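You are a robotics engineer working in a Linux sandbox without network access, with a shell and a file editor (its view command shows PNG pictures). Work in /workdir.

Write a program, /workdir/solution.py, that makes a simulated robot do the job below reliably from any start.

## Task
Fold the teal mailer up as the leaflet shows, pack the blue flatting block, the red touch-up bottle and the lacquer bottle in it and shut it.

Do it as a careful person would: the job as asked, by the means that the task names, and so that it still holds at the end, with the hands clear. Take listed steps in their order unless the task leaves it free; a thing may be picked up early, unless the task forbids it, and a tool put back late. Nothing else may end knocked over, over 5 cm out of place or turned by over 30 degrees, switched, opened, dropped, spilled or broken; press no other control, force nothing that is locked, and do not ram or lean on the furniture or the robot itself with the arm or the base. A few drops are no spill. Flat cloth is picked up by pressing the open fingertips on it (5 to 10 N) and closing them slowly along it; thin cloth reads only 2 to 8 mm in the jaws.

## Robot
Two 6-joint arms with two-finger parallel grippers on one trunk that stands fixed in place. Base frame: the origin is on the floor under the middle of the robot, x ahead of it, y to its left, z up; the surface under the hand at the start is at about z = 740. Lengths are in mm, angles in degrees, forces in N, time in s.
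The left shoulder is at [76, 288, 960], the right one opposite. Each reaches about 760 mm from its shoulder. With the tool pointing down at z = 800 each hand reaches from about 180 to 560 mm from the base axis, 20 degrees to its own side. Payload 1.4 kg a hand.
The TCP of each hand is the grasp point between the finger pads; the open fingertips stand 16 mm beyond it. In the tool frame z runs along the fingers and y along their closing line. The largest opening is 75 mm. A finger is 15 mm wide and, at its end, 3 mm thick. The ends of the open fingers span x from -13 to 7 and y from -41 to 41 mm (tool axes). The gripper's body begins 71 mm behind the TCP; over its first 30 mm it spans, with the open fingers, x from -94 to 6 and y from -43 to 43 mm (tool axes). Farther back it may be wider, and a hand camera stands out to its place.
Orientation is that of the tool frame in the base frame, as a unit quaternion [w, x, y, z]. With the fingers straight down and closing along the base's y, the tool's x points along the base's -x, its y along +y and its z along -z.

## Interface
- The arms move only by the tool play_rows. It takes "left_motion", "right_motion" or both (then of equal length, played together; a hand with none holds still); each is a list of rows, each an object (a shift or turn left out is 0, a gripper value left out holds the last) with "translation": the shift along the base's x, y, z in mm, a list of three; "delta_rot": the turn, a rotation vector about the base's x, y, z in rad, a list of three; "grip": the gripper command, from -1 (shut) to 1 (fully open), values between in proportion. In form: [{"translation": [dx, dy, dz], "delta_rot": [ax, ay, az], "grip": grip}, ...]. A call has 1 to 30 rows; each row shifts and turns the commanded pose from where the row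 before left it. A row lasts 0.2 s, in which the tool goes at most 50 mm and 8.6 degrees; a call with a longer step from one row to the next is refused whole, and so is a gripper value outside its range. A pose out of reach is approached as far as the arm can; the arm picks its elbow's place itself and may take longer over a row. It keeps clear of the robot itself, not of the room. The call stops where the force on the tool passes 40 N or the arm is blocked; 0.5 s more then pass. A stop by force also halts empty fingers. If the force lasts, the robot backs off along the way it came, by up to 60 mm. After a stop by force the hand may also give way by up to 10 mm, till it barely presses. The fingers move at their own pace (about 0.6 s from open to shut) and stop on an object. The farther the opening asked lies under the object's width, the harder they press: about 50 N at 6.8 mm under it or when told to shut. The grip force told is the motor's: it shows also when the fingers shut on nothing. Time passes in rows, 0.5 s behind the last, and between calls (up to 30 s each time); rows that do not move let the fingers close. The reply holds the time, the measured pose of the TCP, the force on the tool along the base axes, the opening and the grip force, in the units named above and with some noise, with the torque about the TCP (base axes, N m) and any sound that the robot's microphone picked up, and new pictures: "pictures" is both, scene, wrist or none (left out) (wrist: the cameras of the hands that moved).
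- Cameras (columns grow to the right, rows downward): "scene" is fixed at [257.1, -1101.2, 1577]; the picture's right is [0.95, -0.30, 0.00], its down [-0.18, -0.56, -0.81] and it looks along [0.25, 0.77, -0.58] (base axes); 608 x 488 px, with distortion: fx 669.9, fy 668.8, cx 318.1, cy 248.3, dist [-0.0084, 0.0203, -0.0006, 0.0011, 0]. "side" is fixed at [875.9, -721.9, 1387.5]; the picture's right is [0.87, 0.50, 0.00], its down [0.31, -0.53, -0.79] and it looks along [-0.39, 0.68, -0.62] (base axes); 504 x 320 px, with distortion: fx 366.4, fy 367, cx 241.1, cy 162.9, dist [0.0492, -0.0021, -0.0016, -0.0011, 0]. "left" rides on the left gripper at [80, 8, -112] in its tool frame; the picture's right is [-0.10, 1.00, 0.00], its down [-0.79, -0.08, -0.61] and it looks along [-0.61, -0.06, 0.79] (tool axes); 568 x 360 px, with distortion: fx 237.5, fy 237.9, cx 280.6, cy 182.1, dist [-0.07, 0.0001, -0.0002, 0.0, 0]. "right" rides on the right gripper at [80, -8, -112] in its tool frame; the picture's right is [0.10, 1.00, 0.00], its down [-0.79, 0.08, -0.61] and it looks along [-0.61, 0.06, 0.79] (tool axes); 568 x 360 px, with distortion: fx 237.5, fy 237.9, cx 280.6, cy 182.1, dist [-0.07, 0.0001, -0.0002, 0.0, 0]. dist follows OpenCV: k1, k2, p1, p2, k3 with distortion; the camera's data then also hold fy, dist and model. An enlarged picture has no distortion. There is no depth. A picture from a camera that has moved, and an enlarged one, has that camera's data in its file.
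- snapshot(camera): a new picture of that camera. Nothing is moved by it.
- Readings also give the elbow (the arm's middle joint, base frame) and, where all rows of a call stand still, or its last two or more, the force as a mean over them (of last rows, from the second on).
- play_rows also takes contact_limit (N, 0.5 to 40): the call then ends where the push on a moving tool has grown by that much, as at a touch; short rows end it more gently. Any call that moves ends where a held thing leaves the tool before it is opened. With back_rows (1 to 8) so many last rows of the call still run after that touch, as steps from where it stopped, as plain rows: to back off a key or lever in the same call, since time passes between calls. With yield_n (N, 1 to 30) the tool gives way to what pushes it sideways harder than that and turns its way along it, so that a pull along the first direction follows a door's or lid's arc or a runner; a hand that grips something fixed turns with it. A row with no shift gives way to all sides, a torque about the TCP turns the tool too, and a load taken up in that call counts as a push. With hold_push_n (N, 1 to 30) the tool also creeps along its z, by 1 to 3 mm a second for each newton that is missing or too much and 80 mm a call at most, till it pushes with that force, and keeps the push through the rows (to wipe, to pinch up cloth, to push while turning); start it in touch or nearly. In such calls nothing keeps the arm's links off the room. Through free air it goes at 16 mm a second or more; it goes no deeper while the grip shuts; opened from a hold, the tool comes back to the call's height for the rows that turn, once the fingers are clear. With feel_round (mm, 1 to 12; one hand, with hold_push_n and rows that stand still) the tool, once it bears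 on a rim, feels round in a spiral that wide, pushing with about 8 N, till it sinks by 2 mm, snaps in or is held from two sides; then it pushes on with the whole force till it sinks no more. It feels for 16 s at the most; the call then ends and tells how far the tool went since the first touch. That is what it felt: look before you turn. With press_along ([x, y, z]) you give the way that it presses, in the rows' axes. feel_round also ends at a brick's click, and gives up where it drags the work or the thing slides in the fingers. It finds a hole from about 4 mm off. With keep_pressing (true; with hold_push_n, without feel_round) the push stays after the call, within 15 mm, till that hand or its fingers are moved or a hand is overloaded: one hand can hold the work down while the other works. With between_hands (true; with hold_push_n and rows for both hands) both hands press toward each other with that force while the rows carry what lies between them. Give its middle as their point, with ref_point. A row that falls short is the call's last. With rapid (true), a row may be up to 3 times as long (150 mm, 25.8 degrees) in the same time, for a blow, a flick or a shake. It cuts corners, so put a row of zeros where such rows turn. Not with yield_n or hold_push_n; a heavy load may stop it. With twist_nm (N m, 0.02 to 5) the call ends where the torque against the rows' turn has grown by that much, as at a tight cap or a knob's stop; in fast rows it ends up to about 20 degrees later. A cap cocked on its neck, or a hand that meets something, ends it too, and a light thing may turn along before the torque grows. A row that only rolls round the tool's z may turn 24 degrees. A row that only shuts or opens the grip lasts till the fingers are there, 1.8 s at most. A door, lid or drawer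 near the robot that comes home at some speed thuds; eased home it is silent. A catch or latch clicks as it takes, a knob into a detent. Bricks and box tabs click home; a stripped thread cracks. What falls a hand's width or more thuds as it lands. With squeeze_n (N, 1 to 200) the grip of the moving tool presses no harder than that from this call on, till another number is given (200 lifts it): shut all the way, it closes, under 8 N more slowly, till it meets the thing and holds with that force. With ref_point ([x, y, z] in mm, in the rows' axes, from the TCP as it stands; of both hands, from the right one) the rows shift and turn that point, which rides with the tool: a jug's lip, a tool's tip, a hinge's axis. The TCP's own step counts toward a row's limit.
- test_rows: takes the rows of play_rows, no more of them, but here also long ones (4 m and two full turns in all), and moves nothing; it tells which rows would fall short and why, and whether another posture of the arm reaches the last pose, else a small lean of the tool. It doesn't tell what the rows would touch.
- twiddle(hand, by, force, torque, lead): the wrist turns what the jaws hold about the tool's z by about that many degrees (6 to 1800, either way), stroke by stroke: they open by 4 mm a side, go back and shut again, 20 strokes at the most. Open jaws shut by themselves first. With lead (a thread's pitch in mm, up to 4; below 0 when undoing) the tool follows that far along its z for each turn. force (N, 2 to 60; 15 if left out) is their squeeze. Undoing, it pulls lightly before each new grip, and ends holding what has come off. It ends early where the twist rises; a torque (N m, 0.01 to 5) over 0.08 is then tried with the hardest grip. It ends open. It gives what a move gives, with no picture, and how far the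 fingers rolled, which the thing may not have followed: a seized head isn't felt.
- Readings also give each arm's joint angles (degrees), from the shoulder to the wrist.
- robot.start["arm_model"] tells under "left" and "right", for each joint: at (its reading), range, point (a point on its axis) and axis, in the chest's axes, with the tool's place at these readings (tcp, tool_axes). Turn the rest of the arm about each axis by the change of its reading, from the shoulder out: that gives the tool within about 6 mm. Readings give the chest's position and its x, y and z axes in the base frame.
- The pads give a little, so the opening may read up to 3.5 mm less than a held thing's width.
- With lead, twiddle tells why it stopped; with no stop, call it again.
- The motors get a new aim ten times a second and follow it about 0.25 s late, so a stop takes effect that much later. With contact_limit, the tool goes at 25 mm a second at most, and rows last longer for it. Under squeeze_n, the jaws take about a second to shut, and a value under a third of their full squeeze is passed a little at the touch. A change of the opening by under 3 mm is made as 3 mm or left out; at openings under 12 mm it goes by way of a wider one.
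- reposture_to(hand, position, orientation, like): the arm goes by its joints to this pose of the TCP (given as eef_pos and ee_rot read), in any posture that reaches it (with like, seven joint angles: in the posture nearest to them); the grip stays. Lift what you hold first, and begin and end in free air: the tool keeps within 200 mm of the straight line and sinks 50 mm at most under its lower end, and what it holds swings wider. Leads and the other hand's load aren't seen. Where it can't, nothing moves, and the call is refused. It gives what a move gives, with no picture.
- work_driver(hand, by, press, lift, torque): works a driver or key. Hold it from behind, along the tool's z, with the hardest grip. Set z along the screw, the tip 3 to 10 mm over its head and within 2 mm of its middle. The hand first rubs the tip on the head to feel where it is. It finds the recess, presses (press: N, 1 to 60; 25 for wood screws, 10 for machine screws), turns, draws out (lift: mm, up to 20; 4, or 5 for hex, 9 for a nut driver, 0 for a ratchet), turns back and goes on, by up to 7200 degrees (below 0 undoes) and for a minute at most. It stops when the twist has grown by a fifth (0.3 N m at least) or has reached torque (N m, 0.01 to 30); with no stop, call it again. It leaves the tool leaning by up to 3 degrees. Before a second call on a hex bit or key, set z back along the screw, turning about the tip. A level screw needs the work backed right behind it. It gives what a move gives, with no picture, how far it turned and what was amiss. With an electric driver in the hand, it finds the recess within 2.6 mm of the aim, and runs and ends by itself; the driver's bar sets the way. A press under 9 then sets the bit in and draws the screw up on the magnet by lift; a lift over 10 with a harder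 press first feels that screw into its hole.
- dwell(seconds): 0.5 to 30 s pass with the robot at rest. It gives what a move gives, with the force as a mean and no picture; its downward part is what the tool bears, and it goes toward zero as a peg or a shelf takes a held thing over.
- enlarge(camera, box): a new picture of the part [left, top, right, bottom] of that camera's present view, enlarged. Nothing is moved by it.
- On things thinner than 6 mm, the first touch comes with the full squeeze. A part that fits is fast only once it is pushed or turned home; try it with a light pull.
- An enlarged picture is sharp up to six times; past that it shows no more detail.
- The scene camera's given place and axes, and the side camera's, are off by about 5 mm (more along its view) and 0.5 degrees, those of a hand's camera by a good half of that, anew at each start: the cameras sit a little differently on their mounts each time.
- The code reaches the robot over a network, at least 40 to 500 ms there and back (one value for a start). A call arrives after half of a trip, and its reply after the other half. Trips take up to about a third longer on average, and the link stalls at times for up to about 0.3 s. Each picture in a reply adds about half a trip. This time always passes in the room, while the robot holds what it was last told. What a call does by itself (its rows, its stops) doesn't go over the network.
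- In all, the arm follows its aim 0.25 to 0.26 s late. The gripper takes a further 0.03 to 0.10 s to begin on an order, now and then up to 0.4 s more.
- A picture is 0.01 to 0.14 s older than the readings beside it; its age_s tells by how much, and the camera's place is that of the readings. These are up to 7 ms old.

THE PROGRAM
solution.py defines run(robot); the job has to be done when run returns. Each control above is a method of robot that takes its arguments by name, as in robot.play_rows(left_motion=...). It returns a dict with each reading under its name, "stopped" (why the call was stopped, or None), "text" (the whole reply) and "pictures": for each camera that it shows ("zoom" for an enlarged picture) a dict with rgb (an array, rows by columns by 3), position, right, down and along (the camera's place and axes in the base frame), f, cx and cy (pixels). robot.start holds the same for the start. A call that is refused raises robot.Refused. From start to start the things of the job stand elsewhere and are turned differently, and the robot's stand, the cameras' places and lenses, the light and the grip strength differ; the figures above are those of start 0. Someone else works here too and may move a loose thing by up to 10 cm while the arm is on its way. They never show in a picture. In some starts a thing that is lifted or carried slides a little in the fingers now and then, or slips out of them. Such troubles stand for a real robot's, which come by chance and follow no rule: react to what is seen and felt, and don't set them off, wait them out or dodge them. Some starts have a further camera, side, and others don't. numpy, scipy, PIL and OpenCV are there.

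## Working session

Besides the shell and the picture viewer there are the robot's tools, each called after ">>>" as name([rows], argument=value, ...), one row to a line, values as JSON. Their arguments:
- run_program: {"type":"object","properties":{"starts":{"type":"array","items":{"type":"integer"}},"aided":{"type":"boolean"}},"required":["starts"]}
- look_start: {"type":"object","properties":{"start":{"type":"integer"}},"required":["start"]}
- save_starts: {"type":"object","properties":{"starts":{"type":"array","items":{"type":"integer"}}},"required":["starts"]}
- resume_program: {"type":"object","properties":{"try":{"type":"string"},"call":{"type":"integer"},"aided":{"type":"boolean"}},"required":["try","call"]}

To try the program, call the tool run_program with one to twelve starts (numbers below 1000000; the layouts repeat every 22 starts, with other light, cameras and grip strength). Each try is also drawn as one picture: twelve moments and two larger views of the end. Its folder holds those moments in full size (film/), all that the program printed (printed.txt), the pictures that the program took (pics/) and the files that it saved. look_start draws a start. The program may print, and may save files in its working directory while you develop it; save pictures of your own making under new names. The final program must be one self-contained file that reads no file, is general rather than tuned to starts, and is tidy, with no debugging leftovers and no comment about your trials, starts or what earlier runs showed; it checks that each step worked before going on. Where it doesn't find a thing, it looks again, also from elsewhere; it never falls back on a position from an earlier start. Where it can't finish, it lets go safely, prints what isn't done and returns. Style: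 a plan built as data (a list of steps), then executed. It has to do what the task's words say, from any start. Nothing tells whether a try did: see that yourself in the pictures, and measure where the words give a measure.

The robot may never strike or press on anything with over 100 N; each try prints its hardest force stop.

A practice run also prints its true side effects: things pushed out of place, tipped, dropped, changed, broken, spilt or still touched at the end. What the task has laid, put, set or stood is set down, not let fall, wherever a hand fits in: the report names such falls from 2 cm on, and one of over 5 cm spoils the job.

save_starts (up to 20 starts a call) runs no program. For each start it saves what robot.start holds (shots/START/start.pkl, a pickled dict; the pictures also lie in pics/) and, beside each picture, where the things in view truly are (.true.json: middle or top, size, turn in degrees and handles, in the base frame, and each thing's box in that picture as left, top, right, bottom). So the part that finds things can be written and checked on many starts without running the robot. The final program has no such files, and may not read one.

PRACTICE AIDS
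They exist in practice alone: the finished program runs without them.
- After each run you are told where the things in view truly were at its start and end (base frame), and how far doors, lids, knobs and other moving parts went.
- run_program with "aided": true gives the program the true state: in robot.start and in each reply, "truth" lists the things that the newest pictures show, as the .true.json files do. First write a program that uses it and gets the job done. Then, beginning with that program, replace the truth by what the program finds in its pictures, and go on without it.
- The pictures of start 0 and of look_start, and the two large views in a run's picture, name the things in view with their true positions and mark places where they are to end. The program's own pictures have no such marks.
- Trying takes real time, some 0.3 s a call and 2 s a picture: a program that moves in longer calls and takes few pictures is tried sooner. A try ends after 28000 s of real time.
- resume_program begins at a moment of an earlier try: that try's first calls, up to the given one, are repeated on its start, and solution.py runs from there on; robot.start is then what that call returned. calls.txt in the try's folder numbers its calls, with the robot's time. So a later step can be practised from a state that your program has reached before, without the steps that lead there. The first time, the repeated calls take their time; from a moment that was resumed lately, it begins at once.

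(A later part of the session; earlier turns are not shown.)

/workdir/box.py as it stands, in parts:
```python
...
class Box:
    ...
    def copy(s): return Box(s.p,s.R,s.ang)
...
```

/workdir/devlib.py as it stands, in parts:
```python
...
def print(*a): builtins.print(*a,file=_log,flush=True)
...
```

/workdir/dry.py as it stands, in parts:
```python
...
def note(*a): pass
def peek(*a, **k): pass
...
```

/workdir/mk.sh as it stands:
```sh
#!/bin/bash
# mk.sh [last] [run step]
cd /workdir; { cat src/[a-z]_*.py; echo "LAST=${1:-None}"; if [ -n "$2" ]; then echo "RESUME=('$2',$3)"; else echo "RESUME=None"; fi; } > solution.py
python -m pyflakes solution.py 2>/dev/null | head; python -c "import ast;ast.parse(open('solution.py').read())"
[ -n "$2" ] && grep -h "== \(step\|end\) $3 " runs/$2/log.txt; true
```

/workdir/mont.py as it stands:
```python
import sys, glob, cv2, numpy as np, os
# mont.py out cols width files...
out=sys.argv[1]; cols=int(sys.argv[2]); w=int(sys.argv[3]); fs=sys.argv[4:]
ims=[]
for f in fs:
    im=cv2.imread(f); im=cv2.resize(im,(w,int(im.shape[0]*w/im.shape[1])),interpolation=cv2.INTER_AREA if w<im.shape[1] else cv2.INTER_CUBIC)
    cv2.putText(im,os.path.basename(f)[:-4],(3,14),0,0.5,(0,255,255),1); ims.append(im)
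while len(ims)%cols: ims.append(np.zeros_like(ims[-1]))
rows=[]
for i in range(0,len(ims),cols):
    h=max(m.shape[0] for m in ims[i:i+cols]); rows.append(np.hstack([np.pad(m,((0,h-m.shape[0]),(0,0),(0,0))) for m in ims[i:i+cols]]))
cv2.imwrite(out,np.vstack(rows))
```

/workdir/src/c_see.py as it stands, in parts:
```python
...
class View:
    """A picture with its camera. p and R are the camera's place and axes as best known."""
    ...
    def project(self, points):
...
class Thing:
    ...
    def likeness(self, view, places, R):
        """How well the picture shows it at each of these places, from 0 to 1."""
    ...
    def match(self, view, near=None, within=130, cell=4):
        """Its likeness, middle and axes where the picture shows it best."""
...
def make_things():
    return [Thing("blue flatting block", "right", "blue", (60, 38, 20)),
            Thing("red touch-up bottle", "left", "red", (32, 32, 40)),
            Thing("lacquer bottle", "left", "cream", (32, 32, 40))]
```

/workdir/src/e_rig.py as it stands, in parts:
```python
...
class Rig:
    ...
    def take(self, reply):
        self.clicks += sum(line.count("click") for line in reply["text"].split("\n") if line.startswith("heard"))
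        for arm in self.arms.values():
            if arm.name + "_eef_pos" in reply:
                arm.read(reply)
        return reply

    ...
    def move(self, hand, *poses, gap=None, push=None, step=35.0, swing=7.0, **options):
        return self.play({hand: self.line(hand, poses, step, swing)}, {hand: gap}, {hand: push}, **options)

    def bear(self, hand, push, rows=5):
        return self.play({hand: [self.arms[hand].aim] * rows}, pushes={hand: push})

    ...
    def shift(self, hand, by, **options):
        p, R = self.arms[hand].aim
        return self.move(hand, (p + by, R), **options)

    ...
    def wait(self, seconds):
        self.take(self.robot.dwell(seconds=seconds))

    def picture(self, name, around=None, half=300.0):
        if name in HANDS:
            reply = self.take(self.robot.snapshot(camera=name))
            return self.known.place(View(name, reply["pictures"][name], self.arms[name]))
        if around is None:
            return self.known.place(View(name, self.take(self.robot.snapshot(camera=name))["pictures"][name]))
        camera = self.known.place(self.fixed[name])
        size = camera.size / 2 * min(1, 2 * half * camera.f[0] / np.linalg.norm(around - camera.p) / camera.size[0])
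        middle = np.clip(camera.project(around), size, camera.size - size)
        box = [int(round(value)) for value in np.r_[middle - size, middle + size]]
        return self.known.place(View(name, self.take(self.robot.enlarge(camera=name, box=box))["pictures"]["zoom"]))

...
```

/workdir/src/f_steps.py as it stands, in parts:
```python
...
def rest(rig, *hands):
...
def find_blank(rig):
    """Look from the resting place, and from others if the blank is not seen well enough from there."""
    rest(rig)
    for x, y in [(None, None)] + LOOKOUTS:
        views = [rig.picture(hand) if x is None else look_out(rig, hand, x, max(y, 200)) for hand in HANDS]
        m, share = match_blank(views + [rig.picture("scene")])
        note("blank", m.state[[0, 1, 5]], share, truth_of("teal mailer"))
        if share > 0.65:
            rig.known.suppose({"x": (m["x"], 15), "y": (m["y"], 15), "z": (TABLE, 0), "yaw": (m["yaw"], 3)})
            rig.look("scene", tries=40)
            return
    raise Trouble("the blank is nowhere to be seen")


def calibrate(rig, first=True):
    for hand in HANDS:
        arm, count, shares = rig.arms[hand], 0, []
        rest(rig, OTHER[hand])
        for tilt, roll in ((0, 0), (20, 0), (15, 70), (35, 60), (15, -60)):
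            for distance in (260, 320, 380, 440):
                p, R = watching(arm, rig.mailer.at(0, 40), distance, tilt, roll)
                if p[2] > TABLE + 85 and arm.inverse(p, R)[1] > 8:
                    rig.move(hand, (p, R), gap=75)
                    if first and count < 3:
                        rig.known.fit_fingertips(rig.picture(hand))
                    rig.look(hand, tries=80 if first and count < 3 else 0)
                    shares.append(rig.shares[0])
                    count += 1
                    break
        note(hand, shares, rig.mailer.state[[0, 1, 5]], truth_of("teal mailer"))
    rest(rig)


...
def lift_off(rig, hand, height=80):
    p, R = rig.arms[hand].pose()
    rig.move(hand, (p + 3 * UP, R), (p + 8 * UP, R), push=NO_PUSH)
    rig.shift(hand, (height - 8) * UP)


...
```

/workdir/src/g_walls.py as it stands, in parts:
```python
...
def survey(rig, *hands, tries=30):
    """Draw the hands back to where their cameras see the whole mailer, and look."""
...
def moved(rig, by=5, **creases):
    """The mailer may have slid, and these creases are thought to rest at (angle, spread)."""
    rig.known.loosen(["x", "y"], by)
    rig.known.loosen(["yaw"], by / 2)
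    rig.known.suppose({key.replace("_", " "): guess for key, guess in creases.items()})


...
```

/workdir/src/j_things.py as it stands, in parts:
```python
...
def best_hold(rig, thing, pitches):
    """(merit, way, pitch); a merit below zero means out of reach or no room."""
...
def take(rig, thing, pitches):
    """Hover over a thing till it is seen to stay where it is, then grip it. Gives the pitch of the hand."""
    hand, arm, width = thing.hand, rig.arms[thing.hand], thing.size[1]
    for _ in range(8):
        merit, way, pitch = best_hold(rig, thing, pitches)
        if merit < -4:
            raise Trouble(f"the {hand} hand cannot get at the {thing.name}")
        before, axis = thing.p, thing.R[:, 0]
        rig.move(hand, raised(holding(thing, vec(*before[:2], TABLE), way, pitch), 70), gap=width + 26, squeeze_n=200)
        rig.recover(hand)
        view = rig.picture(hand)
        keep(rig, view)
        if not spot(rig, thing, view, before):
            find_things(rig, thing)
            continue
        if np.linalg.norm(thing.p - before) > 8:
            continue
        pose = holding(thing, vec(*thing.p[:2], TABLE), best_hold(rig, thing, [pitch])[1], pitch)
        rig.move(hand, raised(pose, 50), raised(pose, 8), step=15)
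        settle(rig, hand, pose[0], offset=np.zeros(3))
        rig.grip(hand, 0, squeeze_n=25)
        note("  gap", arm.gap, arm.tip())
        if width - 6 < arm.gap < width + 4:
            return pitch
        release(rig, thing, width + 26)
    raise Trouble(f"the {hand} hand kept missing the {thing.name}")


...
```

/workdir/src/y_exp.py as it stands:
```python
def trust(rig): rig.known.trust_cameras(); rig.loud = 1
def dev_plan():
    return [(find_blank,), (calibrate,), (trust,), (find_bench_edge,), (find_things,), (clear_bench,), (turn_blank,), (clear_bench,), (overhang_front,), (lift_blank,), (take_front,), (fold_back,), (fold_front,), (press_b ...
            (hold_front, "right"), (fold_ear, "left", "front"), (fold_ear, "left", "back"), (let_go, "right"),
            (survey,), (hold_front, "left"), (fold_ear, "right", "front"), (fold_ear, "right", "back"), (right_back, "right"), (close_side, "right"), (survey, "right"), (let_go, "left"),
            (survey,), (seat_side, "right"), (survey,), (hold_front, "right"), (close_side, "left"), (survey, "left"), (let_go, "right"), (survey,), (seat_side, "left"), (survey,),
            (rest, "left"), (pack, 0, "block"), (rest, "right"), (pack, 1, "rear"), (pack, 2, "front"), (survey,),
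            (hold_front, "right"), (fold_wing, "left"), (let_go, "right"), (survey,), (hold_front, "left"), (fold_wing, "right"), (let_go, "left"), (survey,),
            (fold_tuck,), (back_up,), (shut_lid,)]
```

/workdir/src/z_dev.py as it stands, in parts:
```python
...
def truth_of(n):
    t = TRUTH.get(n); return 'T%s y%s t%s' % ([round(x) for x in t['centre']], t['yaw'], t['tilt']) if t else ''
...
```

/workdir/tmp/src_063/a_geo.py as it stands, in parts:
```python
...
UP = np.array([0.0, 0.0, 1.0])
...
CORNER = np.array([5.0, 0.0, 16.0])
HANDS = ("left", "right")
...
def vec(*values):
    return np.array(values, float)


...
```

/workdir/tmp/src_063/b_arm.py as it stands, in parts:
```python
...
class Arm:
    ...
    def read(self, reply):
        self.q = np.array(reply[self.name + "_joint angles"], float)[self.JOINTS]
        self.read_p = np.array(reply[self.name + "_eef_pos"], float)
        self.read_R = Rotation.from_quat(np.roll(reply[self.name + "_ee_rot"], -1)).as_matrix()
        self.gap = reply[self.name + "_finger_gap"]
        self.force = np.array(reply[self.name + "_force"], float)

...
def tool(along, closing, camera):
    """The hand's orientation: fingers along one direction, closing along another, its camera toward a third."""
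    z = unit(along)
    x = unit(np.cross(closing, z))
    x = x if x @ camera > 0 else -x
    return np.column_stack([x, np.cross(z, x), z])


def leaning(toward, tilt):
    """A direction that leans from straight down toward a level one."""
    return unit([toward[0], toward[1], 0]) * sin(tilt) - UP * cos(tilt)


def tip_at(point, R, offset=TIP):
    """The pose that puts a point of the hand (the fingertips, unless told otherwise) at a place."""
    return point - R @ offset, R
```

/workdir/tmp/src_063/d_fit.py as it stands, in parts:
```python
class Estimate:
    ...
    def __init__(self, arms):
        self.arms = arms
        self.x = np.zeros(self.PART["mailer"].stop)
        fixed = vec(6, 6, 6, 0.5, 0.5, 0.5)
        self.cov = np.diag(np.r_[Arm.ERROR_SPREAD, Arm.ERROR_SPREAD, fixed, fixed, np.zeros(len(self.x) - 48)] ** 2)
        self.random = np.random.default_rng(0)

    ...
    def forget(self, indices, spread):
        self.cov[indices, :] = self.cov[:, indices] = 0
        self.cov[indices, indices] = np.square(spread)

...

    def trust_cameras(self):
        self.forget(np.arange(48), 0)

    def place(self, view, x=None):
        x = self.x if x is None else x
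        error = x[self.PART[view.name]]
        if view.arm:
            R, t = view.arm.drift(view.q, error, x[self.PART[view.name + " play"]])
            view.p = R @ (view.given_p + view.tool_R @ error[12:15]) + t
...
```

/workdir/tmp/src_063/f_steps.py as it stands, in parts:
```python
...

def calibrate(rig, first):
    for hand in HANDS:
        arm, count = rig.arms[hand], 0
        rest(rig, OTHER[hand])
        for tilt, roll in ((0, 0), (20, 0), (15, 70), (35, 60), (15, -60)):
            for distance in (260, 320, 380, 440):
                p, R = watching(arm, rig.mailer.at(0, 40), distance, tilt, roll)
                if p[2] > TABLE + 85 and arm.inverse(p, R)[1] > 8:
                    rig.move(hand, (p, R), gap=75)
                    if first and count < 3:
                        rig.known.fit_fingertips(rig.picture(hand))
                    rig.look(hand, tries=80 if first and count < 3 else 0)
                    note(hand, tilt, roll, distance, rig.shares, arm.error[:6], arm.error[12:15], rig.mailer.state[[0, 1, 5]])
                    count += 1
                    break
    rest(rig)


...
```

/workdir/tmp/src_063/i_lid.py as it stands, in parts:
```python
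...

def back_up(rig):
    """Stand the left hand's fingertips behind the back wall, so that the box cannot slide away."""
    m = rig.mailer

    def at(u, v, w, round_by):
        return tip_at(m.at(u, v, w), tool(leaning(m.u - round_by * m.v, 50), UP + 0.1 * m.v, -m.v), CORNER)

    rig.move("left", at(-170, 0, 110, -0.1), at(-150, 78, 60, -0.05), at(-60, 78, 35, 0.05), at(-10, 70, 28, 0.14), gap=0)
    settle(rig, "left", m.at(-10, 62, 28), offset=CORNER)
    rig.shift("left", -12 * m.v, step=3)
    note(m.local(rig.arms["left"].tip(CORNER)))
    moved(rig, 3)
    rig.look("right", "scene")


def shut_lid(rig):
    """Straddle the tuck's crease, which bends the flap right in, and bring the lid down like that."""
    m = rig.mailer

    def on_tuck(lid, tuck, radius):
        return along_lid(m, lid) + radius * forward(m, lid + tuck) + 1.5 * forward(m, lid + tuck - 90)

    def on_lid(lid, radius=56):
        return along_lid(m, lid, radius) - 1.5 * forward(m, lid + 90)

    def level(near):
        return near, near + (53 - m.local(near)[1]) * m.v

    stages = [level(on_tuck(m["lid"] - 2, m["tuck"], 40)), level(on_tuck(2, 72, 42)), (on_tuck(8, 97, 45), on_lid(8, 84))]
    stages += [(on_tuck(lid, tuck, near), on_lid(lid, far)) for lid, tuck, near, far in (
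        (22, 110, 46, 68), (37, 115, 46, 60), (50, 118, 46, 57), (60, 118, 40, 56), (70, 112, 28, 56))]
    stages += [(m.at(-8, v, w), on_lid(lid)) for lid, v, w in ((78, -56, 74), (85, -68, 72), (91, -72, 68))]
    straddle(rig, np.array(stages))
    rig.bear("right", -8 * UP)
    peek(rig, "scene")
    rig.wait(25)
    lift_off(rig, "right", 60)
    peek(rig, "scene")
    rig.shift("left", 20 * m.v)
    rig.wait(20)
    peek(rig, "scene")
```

```bash
cd /workdir; ls runs | tail -8; ls runs/064_start0; W=200 T=60 cut -c1-200 runs/064_start0/log.txt | tail -45
```

```text
060_start8
061_start8
062_start8
063_start8
064_start0
064_start17
064_start2
064_start20
calls.txt
ck0.pkl
ck1.pkl
ck2.pkl
ck3.pkl
ck4.pkl
ck5.pkl
film
film.png
i048.pkl
i050.pkl
i052.pkl
i054.pkl
i056.pkl
i058.pkl
i060.pkl
i067.pkl
log.txt
pics
printed.txt
solution.py
v048_left.jpg
v050_left.jpg
v052_left.jpg
v054_left.jpg
v056_left.jpg
v058_left.jpg
v060_left.jpg
v067_left.jpg
== step 0 find_blank [] call 0
blank [ 500. -135. 344.] 0.89 T[500, -141, 741] y-15.0 t0
== step 1 calibrate [] call 5
left [0.71 0.68 0.65 0.65] [ 483. -142.4 345.4] T[500, -141, 741] y-15.0 t0
right [0.64 0.67 0.71 0.70 0.78] [ 487.3 -138.8 345.5] T[500, -141, 741] y-15.0 t0
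== step 2 trust [] call 32
== step 3 find_bench_edge [] call 32
edge 282.0 0.41 0.09
edge 282.0 0.41 0.08
== step 4 find_things [] call 37
spot red left 0.00 None False False T[708, 124, 760] y0.0 t0
spot cream left 0.68 [362.3 37.7 760. ] 0.00 True T[380, 35, 760] y-9.0 t0
spot red left 0.77 [686.7 128.7 760. ] 0.00 True T[708, 124, 760] y0.0 t0
spot blue right 0.73 [ 487.5 -310.5 750. ] 30.0 True T[496, -311, 750] y-150.0 t0
== step 5 clear_bench [] call 45
! moved 47 red tou [708.0 124.0 760.0] [686.0 104.0 760.0] 0
! moved 48 red tou [686.0 104.0 760.0] [666.0 86.0 760.0] 0
spot red left 0.92 [655.4 93.2 760. ] 0.00 True T[666, 86, 760] y-3.0 t0
spot red left 0.95 [686.5 81.4 760. ] 0.00 True T[666, 86, 760] y-3.0 t0
spot red left 0.76 [644.6 96.5 760. ] 0.00 True T[666, 86, 760] y-3.0 t0
spot red left 0.94 [657.6 92.6 760. ] 0.00 True T[666, 86, 760] y-3.0 t0
spot red left 0.94 [704.7 77.3 760. ] 0.00 True T[666, 86, 760] y-3.0 t0
spot red left 0.56 [665.9 90.3 760. ] 0.00 True T[666, 86, 760] y-3.0 t0
spot red left 0.29 [601.8 130.4 756. ] -73.0 False T[666, 86, 760] y-3.0 t0
spot red left 0.00 None False False T[666, 86, 760] y-3.0 t0
spot red left 0.76 [645.4 91.5 760. ] 0.00 True T[666, 86, 760] y-3.0 t0
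spot red left 0.95 [670. 87.2 760. ] 0.00 True T[666, 86, 760] y-3.0 t0
Traceback (most recent call last): File "solution.py", line 1756, in run note('== step', i, step.__name__, args, 'call', rig.robot.n); _dump(rig, 'ck%d.pkl' % i); step(rig, *args) ~~~~^^^^^^^^^^^^ Fil
```

```bash
cd /workdir; python mont.py tmp/m.jpg 3 500 runs/064_start0/v048_left.jpg runs/064_start0/v050_left.jpg runs/064_start0/v052_left.jpg runs/064_start0/v054_left.jpg runs/064_start0/v056_left.jpg runs/064_start0/v058_left.jpg; tail -c 900 runs/064_start0/log.txt
```

```text
0] y-3.0 t0
spot red left 0.94 [704.7 77.3 760. ] 0.00 True T[666, 86, 760] y-3.0 t0
spot red left 0.56 [665.9 90.3 760. ] 0.00 True T[666, 86, 760] y-3.0 t0
spot red left 0.29 [601.8 130.4 756. ] -73.0 False T[666, 86, 760] y-3.0 t0
spot red left 0.00 None False False T[666, 86, 760] y-3.0 t0
spot red left 0.76 [645.4 91.5 760. ] 0.00 True T[666, 86, 760] y-3.0 t0
spot red left 0.95 [670. 87.2 760. ] 0.00 True T[666, 86, 760] y-3.0 t0
Traceback (most recent call last): File "solution.py", line 1756, in run note('== step', i, step.__name__, args, 'call', rig.robot.n); _dump(rig, 'ck%d.pkl' % i); step(rig, *args) ~~~~^^^^^^^^^^^^ File "solution.py", line 1633, in clear_bench pitch = take(rig, thing, (24, 36, 48, 56)) File "solution.py", line 1576, in take raise Trouble(f"the {hand} hand kept missing the {thing.name}") <run_path>.Trouble: the left hand kept missing the red touch-up bottle
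```

View /workdir/tmp/m.jpg

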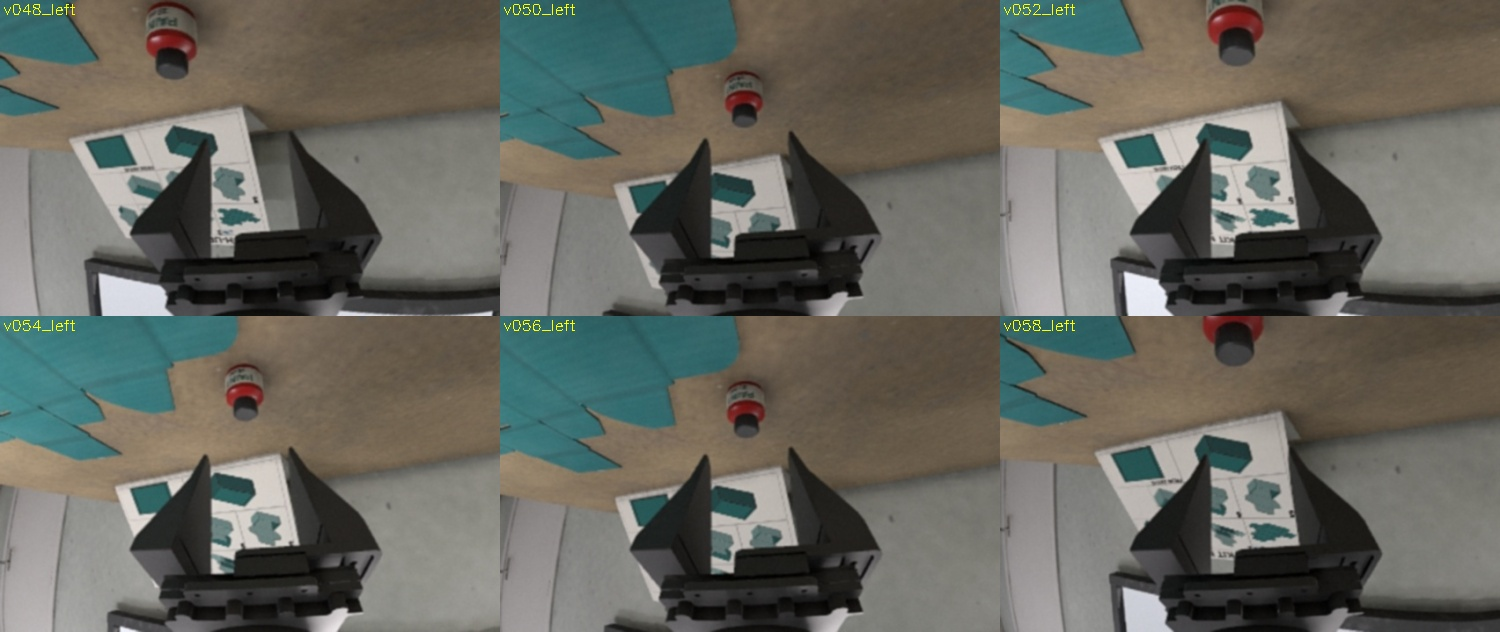

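```bash
cd /workdir; cat > tmp/q1.py <<'EOF'
import pickle,sys,numpy as np,os
os.chdir('/workdir/tmp')
src=''.join(open(f'/workdir/src/{f}').read() for f in ['a_geo.py','b_arm.py','c_see.py'])
exec(src)
np.set_printoptions(precision=2,suppress=True)
for n in (48,50,52,54,56,58,60):
    d=pickle.load(open(f'/workdir/runs/064_start0/i{n:03d}.pkl','rb'))
    pic=dict(rgb=d['image'],position=d['p'],right=d['R'][:,0],down=d['R'][:,1],along=d['R'][:,2],f=d['f'][0],fy=d['f'][1],cx=d['c'][0],cy=d['c'][1],dist=d['dist'])
    v=View('left',pic)
    t=make_things()[1]
    print(n,d['p'],d['R'][:,2],v.project(vec(657,90,760)),t.match(v,vec(657,90,760))[:2])
    xs=np.arange(630,720,8); print('   ',t.likeness(v,np.array([(x,90-(x-657)*0.33,760) for x in xs]),np.eye(3)))
EOF
python tmp/q1.py; sed -n 44,62p runs/064_start0/calls.txt | cut -c1-150
```

```text
48 [546.72 176.53 849.68] [ 0.95 -0.31 -0.07] [192.29  53.8 ] (np.float64(0.9043279420835798), array([655.23,  93.3 , 760.  ]))
    [0.04 0.26 0.45 0.74 0.62 0.19 0.08 0.   0.   0.   0.   0.  ]
50 [521.57 149.17 873.8 ] [ 0.88 -0.36 -0.29] [271.27  93.24] (np.float64(0.946411490970345), array([686.96,  81.16, 760.  ]))
    [0.13 0.04 0.08 0.13 0.18 0.46 0.72 0.89 0.81 0.32 0.03 0.  ]
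52 [548.65 138.39 842.29] [ 0.92 -0.38 -0.09] [265.21  51.11] (np.float64(0.7557498972761122), array([644.59,  96.48, 760.  ]))
    [0.19 0.3  0.53 0.25 0.   0.   0.   0.   0.   0.   0.   0.  ]
54 [515.66 150.11 876.7 ] [ 0.89 -0.37 -0.28] [273.64  90.83] (np.float64(0.9316958301039344), array([657.68,  92.76, 760.  ]))
    [0.14 0.26 0.44 0.69 0.65 0.27 0.01 0.   0.   0.   0.   0.  ]
56 [528.17 146.7  880.94] [ 0.89 -0.37 -0.27] [269.91  72.16] (np.float64(0.9343596573957689), array([704.94,  76.96, 760.  ]))
    [0.   0.   0.12 0.1  0.08 0.12 0.15 0.44 0.71 0.84 0.8  0.45]
58 [568.01 133.32 851.35] [ 0.92 -0.38 -0.07] [253.99  -0.49] (np.float64(0.5609085527817905), array([665.92,  90.33, 760.  ]))
    [0.   0.   0.   0.   0.31 0.33 0.13 0.   0.   0.   0.   0.  ]
60 [523.84 148.48 831.08] [ 0.92 -0.38 -0.12] [269.85 101.7 ] (np.float64(0.2889748177455793), array([601.93, 130.21, 756.  ]))
    [0. 0. 0. 0. 0. 0. 0. 0. 0. 0. 0. 0.]
44 70.0 s snapshot
45 71.8 s play_rows
46 73.0 s play_rows
47 76.8 s play_rows
48 77.1 s snapshot
49 79.2 s play_rows
50 79.6 s snapshot
51 81.6 s play_rows
52 82.0 s snapshot
53 83.9 s play_rows
54 84.2 s snapshot
55 86.0 s play_rows
56 86.4 s snapshot
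57 88.4 s play_rows
58 88.7 s snapshot
59 90.7 s play_rows
60 91.1 s snapshot
61 95.0 s play_rows
62 95.4 s snapshot
```

```bash
cd /workdir; python - <<'EOF'
import re
def sub(f,a,b,n=1):
    s=open(f).read(); assert a in s,(f,a); open(f,'w').write(s.replace(a,b) if n==0 else s.replace(a,b,n))
sub('src/e_rig.py','''            reply = self.take(self.robot.snapshot(camera=name))
            return self.known.place(View(name, reply["pictures"][name], self.arms[name]))
''','''            arm = self.arms[name]
            for _ in range(4):
                before = arm.read_p
                reply = self.take(self.robot.snapshot(camera=name))
                if np.linalg.norm(arm.read_p - before) < 0.6:
                    break
                note("  unsteady", np.linalg.norm(arm.read_p - before))
            return self.known.place(View(name, reply["pictures"][name], arm))
''')
sub('src/d_fit.py','''    def trust_cameras(self):
        self.forget(np.arange(48), 0)
''','''    def trust_cameras(self):
        """Hold the arms' and cameras' errors fixed, so that a poor fit cannot spoil them."""
        self.doubt = self.cov[:48, :48].copy()
        self.forget(np.arange(48), 0)

    def doubt_cameras(self):
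        self.cov[:48, :48] = self.doubt
''')
sub('src/d_fit.py','''        self.random =''','''        self.doubt = self.cov[:48, :48].copy()
        self.random =''')
sub('src/f_steps.py','''def calibrate(rig, first=True):
    for hand in HANDS:''','''def calibrate(rig, first):
    """Look at the flat blank from several sides, which tells how the arms' readings are off."""
    if not first:
        rig.known.doubt_cameras()
        moved(rig, 10)
    for hand in HANDS:''')
sub('src/f_steps.py','''truth_of("teal mailer"))
    rest(rig)
''','''truth_of("teal mailer"))
    rig.known.trust_cameras()
    rest(rig)
''')
sub('src/j_things.py','''        merit, way, pitch = best_hold(rig, thing, pitches)
        if merit < -4:''','''        merit, way, pitch = best_hold(rig, thing, pitches)
        if merit < -4:''')
sub('src/i_lid.py','''    rig.bear("right", -8 * UP)
    peek(rig, "scene")
    rig.wait(25)
    lift_off(rig, "right", 60)
    peek(rig, "scene")
    rig.shift("left", 20 * m.v)
    rig.wait(20)
    peek(rig, "scene")''','''    rig.bear("right", -8 * UP)
    rig.wait(20)
    lift_off(rig, "right", 60)
    rig.move("left", *[behind_box(m, *place) for place in BEHIND_BOX[::-1]], step=15)
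    moved(rig, 5, lid=(88, 4), tuck=(90, 3), left_wing=(90, 2), right_wing=(90, 2))
    survey(rig)
    peek(rig, "scene")
''')
sub('src/i_lid.py','''def back_up(rig):''','''BEHIND_BOX = [(-170, 0, 110, -0.1), (-150, 78, 60, -0.05), (-60, 78, 35, 0.05), (-10, 70, 28, 0.14)]


def behind_box(m, u, v, w, round_by):
    return tip_at(m.at(u, v, w), tool(leaning(m.u - round_by * m.v, 50), UP + 0.1 * m.v, -m.v), CORNER)


def back_up(rig):''')
sub('src/i_lid.py','''
    def at(u, v, w, round_by):
        return tip_at(m.at(u, v, w), tool(leaning(m.u - round_by * m.v, 50), UP + 0.1 * m.v, -m.v), CORNER)

    rig.move("left", at(-170, 0, 110, -0.1), at(-150, 78, 60, -0.05), at(-60, 78, 35, 0.05), at(-10, 70, 28, 0.14), gap=0)
''','''    rig.move("left", *[behind_box(m, *place) for place in BEHIND_BOX], gap=0)
''')
sub('src/y_exp.py','''def trust(rig): rig.known.trust_cameras(); rig.loud = 1
''','''def loud(rig): rig.loud = 1
''')
sub('src/y_exp.py','''(calibrate,), (trust,), (find_bench_edge,), (find_things,), (clear_bench,), (turn_blank,), (clear_bench,),''','''(calibrate, True), (loud,), (find_bench_edge,), (find_things,), (clear_bench,), (turn_blank,), (calibrate, False), (find_bench_edge,), (clear_bench,),''')
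sub('src/y_exp.py','''(shut_lid,)]''','''(shut_lid,), (rest,)]''')
EOF
cat tmp/zone.py | head -40; cat dry.py | head -60
```

```text
exec(open('/workdir/dry.py').read())
LOW={}
class Z(Fake):
    def set(s,h,pose,gap=None):
        mg=Fake.set(s,h,pose,gap)
        if hasattr(s,'tag'):
            P=np.vstack(list(world(h,pose,s.arms[h].gap).values())); P=P[P[:,2]<TABLE+30]
            if len(P): LOW.setdefault(s.tag,[]).append(P[::3,:2])
            s.worst[s.tag]=min(s.worst.get(s.tag,99),mg)
        return mg
    def play(s,*a,**k):
        Fake.play(s,*a,**k); s.clicks=getattr(s,'clicks',0)+1; return True
def pinch(rig,hand,closing=(),what=''): rig.play({hand: rig.line(hand, closing, 6) + [closing[-1] if closing else rig.arms[hand].aim]}, {hand: 0})
ims=[]
for e in (200,250,295,345):
    LOW.clear()
    rig=Z(blank(e+150,0,-90)); rig.quiet=True; rig.edge=e; rig.worst={}; rig.clicks=0
    def do(f,*a):
        rig.tag=f.__name__+''.join(x[0] for x in a)
        try: f(rig,*a)
        except Trouble as t: print(t)
    do(overhang_front); do(lift_blank); do(take_front); do(fold_back); do(fold_front); do(press_back)
    for st in [(hold_front, "right"), (fold_ear, "left", "front"), (fold_ear, "left", "back"), (let_go, "right"),
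            (survey,), (hold_front, "left"), (fold_ear, "right", "front"), (fold_ear, "right", "back"), (right_back, "right"), (close_side, "right"), (let_go, "left"),
            (survey,), (seat_side, "right"), (survey,), (hold_front, "right"), (close_side, "left"), (let_go, "right"), (survey,), (seat_side, "left"), (survey,),
            (hold_front, "right"), (fold_wing, "left"), (let_go, "right"), (survey,), (hold_front, "left"), (fold_wing, "right"), (let_go, "left"), (survey,),
            (fold_tuck,), (back_up,), (shut_lid,)]: do(*st)
    print(e,{k:round(v) for k,v in rig.worst.items() if v<10})
    im=np.full((700,1200,3),255,np.uint8)
    for y in range(-600,601,100): cv2.line(im,(600-y,0),(600-y,700),(220,220,220))
    for x in range(100,800,100): cv2.line(im,(0,800-x),(1200,800-x),(220,220,220)); cv2.putText(im,str(x),(0,800-x),0,0.7,(0,0,0))
    for k,(tag,L) in enumerate(LOW.items()):
        P=np.vstack(L); c=[int(v) for v in np.random.default_rng(k).integers(0,220,3)]
        im[(800-P[:,0]).astype(int).clip(0,699),(600-P[:,1]).astype(int).clip(0,1199)]=c
    cv2.line(im,(0,800-e),(1200,800-e),(0,0,255)); ims.append(cv2.resize(cv2.erode(im,np.ones((2,2))),None,fx=.55,fy=.55,interpolation=cv2.INTER_AREA))
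cv2.imwrite('/workdir/m.jpg',np.vstack([np.hstack(ims[:2]),np.hstack(ims[2:])]))
"""offline dry run: from dry import *; rig=fake(blank(...)); step(rig) -> prints reach margin + clearances per move"""
exec(open('/workdir/off.py').read())
import traceback, sys
from scipy.spatial import cKDTree
def note(*a): pass
def peek(*a, **k): pass
def _box(lo, hi, d=7):
    g = np.stack(np.meshgrid(*[np.linspace(a, b, max(2, int(abs(b - a) / d) + 2)) for a, b in zip(lo, hi)]), -1).reshape(-1, 3)
    return g[np.any(np.isclose(g, lo) | np.isclose(g, hi), 1)]
def _cyl(r, z0, z1): return np.array([(-44 + r * cos(a), r * sin(a), z) for a in range(0, 360, 15) for z in np.arange(z0, z1, -8)])
def cloud(hand, gap):
    tip, fin = [], []
    for z in np.arange(16, -72, -3.):
        s = (16 - z) / 87; x0 = -9 - 85 * (0.6 * s + 0.4 * s * s); t = 3 + 22 * s
        for x in np.linspace(x0, 6, int((6 - x0) / 5) + 2):
            for y in (gap / 2, gap / 2 + t):
                (tip if z > 0 else fin).extend([(x, y, z), (x, -y, z)])
    cy = 8 * OUTWARD[hand]
    return {'tip': np.array(tip), 'fin': np.array(fin), 'rail': _box((-94, -43, -101), (6, 43, -71)), 'body': np.vstack([_cyl(30, -101, -150), _cyl(42, -150, -280)]),
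            'cam': np.vstack([_box((-14, cy - 7, -130), (70, cy + 7, -112)), _box((64, cy - 14, -130), (94, cy + 14, -98))])}
def panel_dist(frames, name, P):
    R, p = frames[name]; L = (P - p) @ R; a = PANELS[name][3]; b = np.roll(a, -1, 0)
    t = np.clip((((L[:, None, :2] - a) * (b - a)).sum(2)) / ((b - a) ** 2).sum(1), 0, 1)
    e = np.linalg.norm(L[:, None, :2] - a - t[..., None] * (b - a), axis=2).min(1); ins = inside(a, L[:, :2])
    return np.hypot(np.where(ins, 0, e), L[:, 2] - 1.5).min() - 1.5
def ab(n): return ''.join(w[0] for w in n.split()).upper() if ' ' in n else n
def world(hand, pose, gap): return {k: c @ pose[1].T + pose[0] for k, c in cloud(hand, gap).items()}
def clear(hand, pose, gap, m, within=10, other=None):
    out = {}; fr = m.frames(); W = world(hand, pose, gap)
    for part, P in W.items():
        for name in NAMES:
            c = fr[name][0][:, :2] @ PANELS[name][3].mean(0) + fr[name][1]; near = P[np.linalg.norm(P - c, axis=1) < 115]
            if len(near):
                d = panel_dist(fr, name, near)
                if d < (within if part != 'tip' else 2): out[part + ':' + ab(name)] = d
        if part != 'tip' and P[:, 2].min() - TABLE < within: out[part + ':table'] = P[:, 2].min() - TABLE
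        d = np.maximum(P[:, 0] - 163, P[:, 2] - 850).min()
        if d < 15: out[part + ':stand'] = d
    if other is not None:
        T = cKDTree(other)
        for part, P in W.items():
            d = T.query(P)[0].min()
            if d < 45: out[part + ':HAND'] = d
    return out
class Fake(Rig):
    def __init__(s, m):
        s.arms = {h: Arm(h, START) for h in HANDS}; s.known = Estimate(s.arms); s.known.x[60:] = m.state; s.stopped = None; s.edge = 250; s.shares = [1]; s.quiet = False
        for h in HANDS: s.set(h, rest_pose(h))
    def set(s, h, pose, gap=None):
        a = s.arms[h]; q, mg = a.inverse(*pose, a.q)
        if mg < -80: q2, mg2 = a.inverse(*pose); q, mg = (q2, mg2 - 0) if mg2 > 0 else (q, mg)
        a.q = a.aim_q = q; a.aim = a.command = pose; a.read_p, a.read_R = pose
        if gap is not None: a.gap = max(gap, 2.1)
        return mg
    def play(s, paths, gaps=None, pushes=None, **k):
        where = [f for f in traceback.extract_stack() if f.name not in ('play', 'move', 'shift', 'grip', 'bear', '<module>')]
        src = '>'.join(f.name for f in where[-2:]); n = max(map(len, paths.values()))
        res = {h: [99, {}] for h in paths}
        for i in range(n):
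            for h, path in paths.items():
```

```bash
cd /workdir; ./mk.sh
```

```text
(no output)
```

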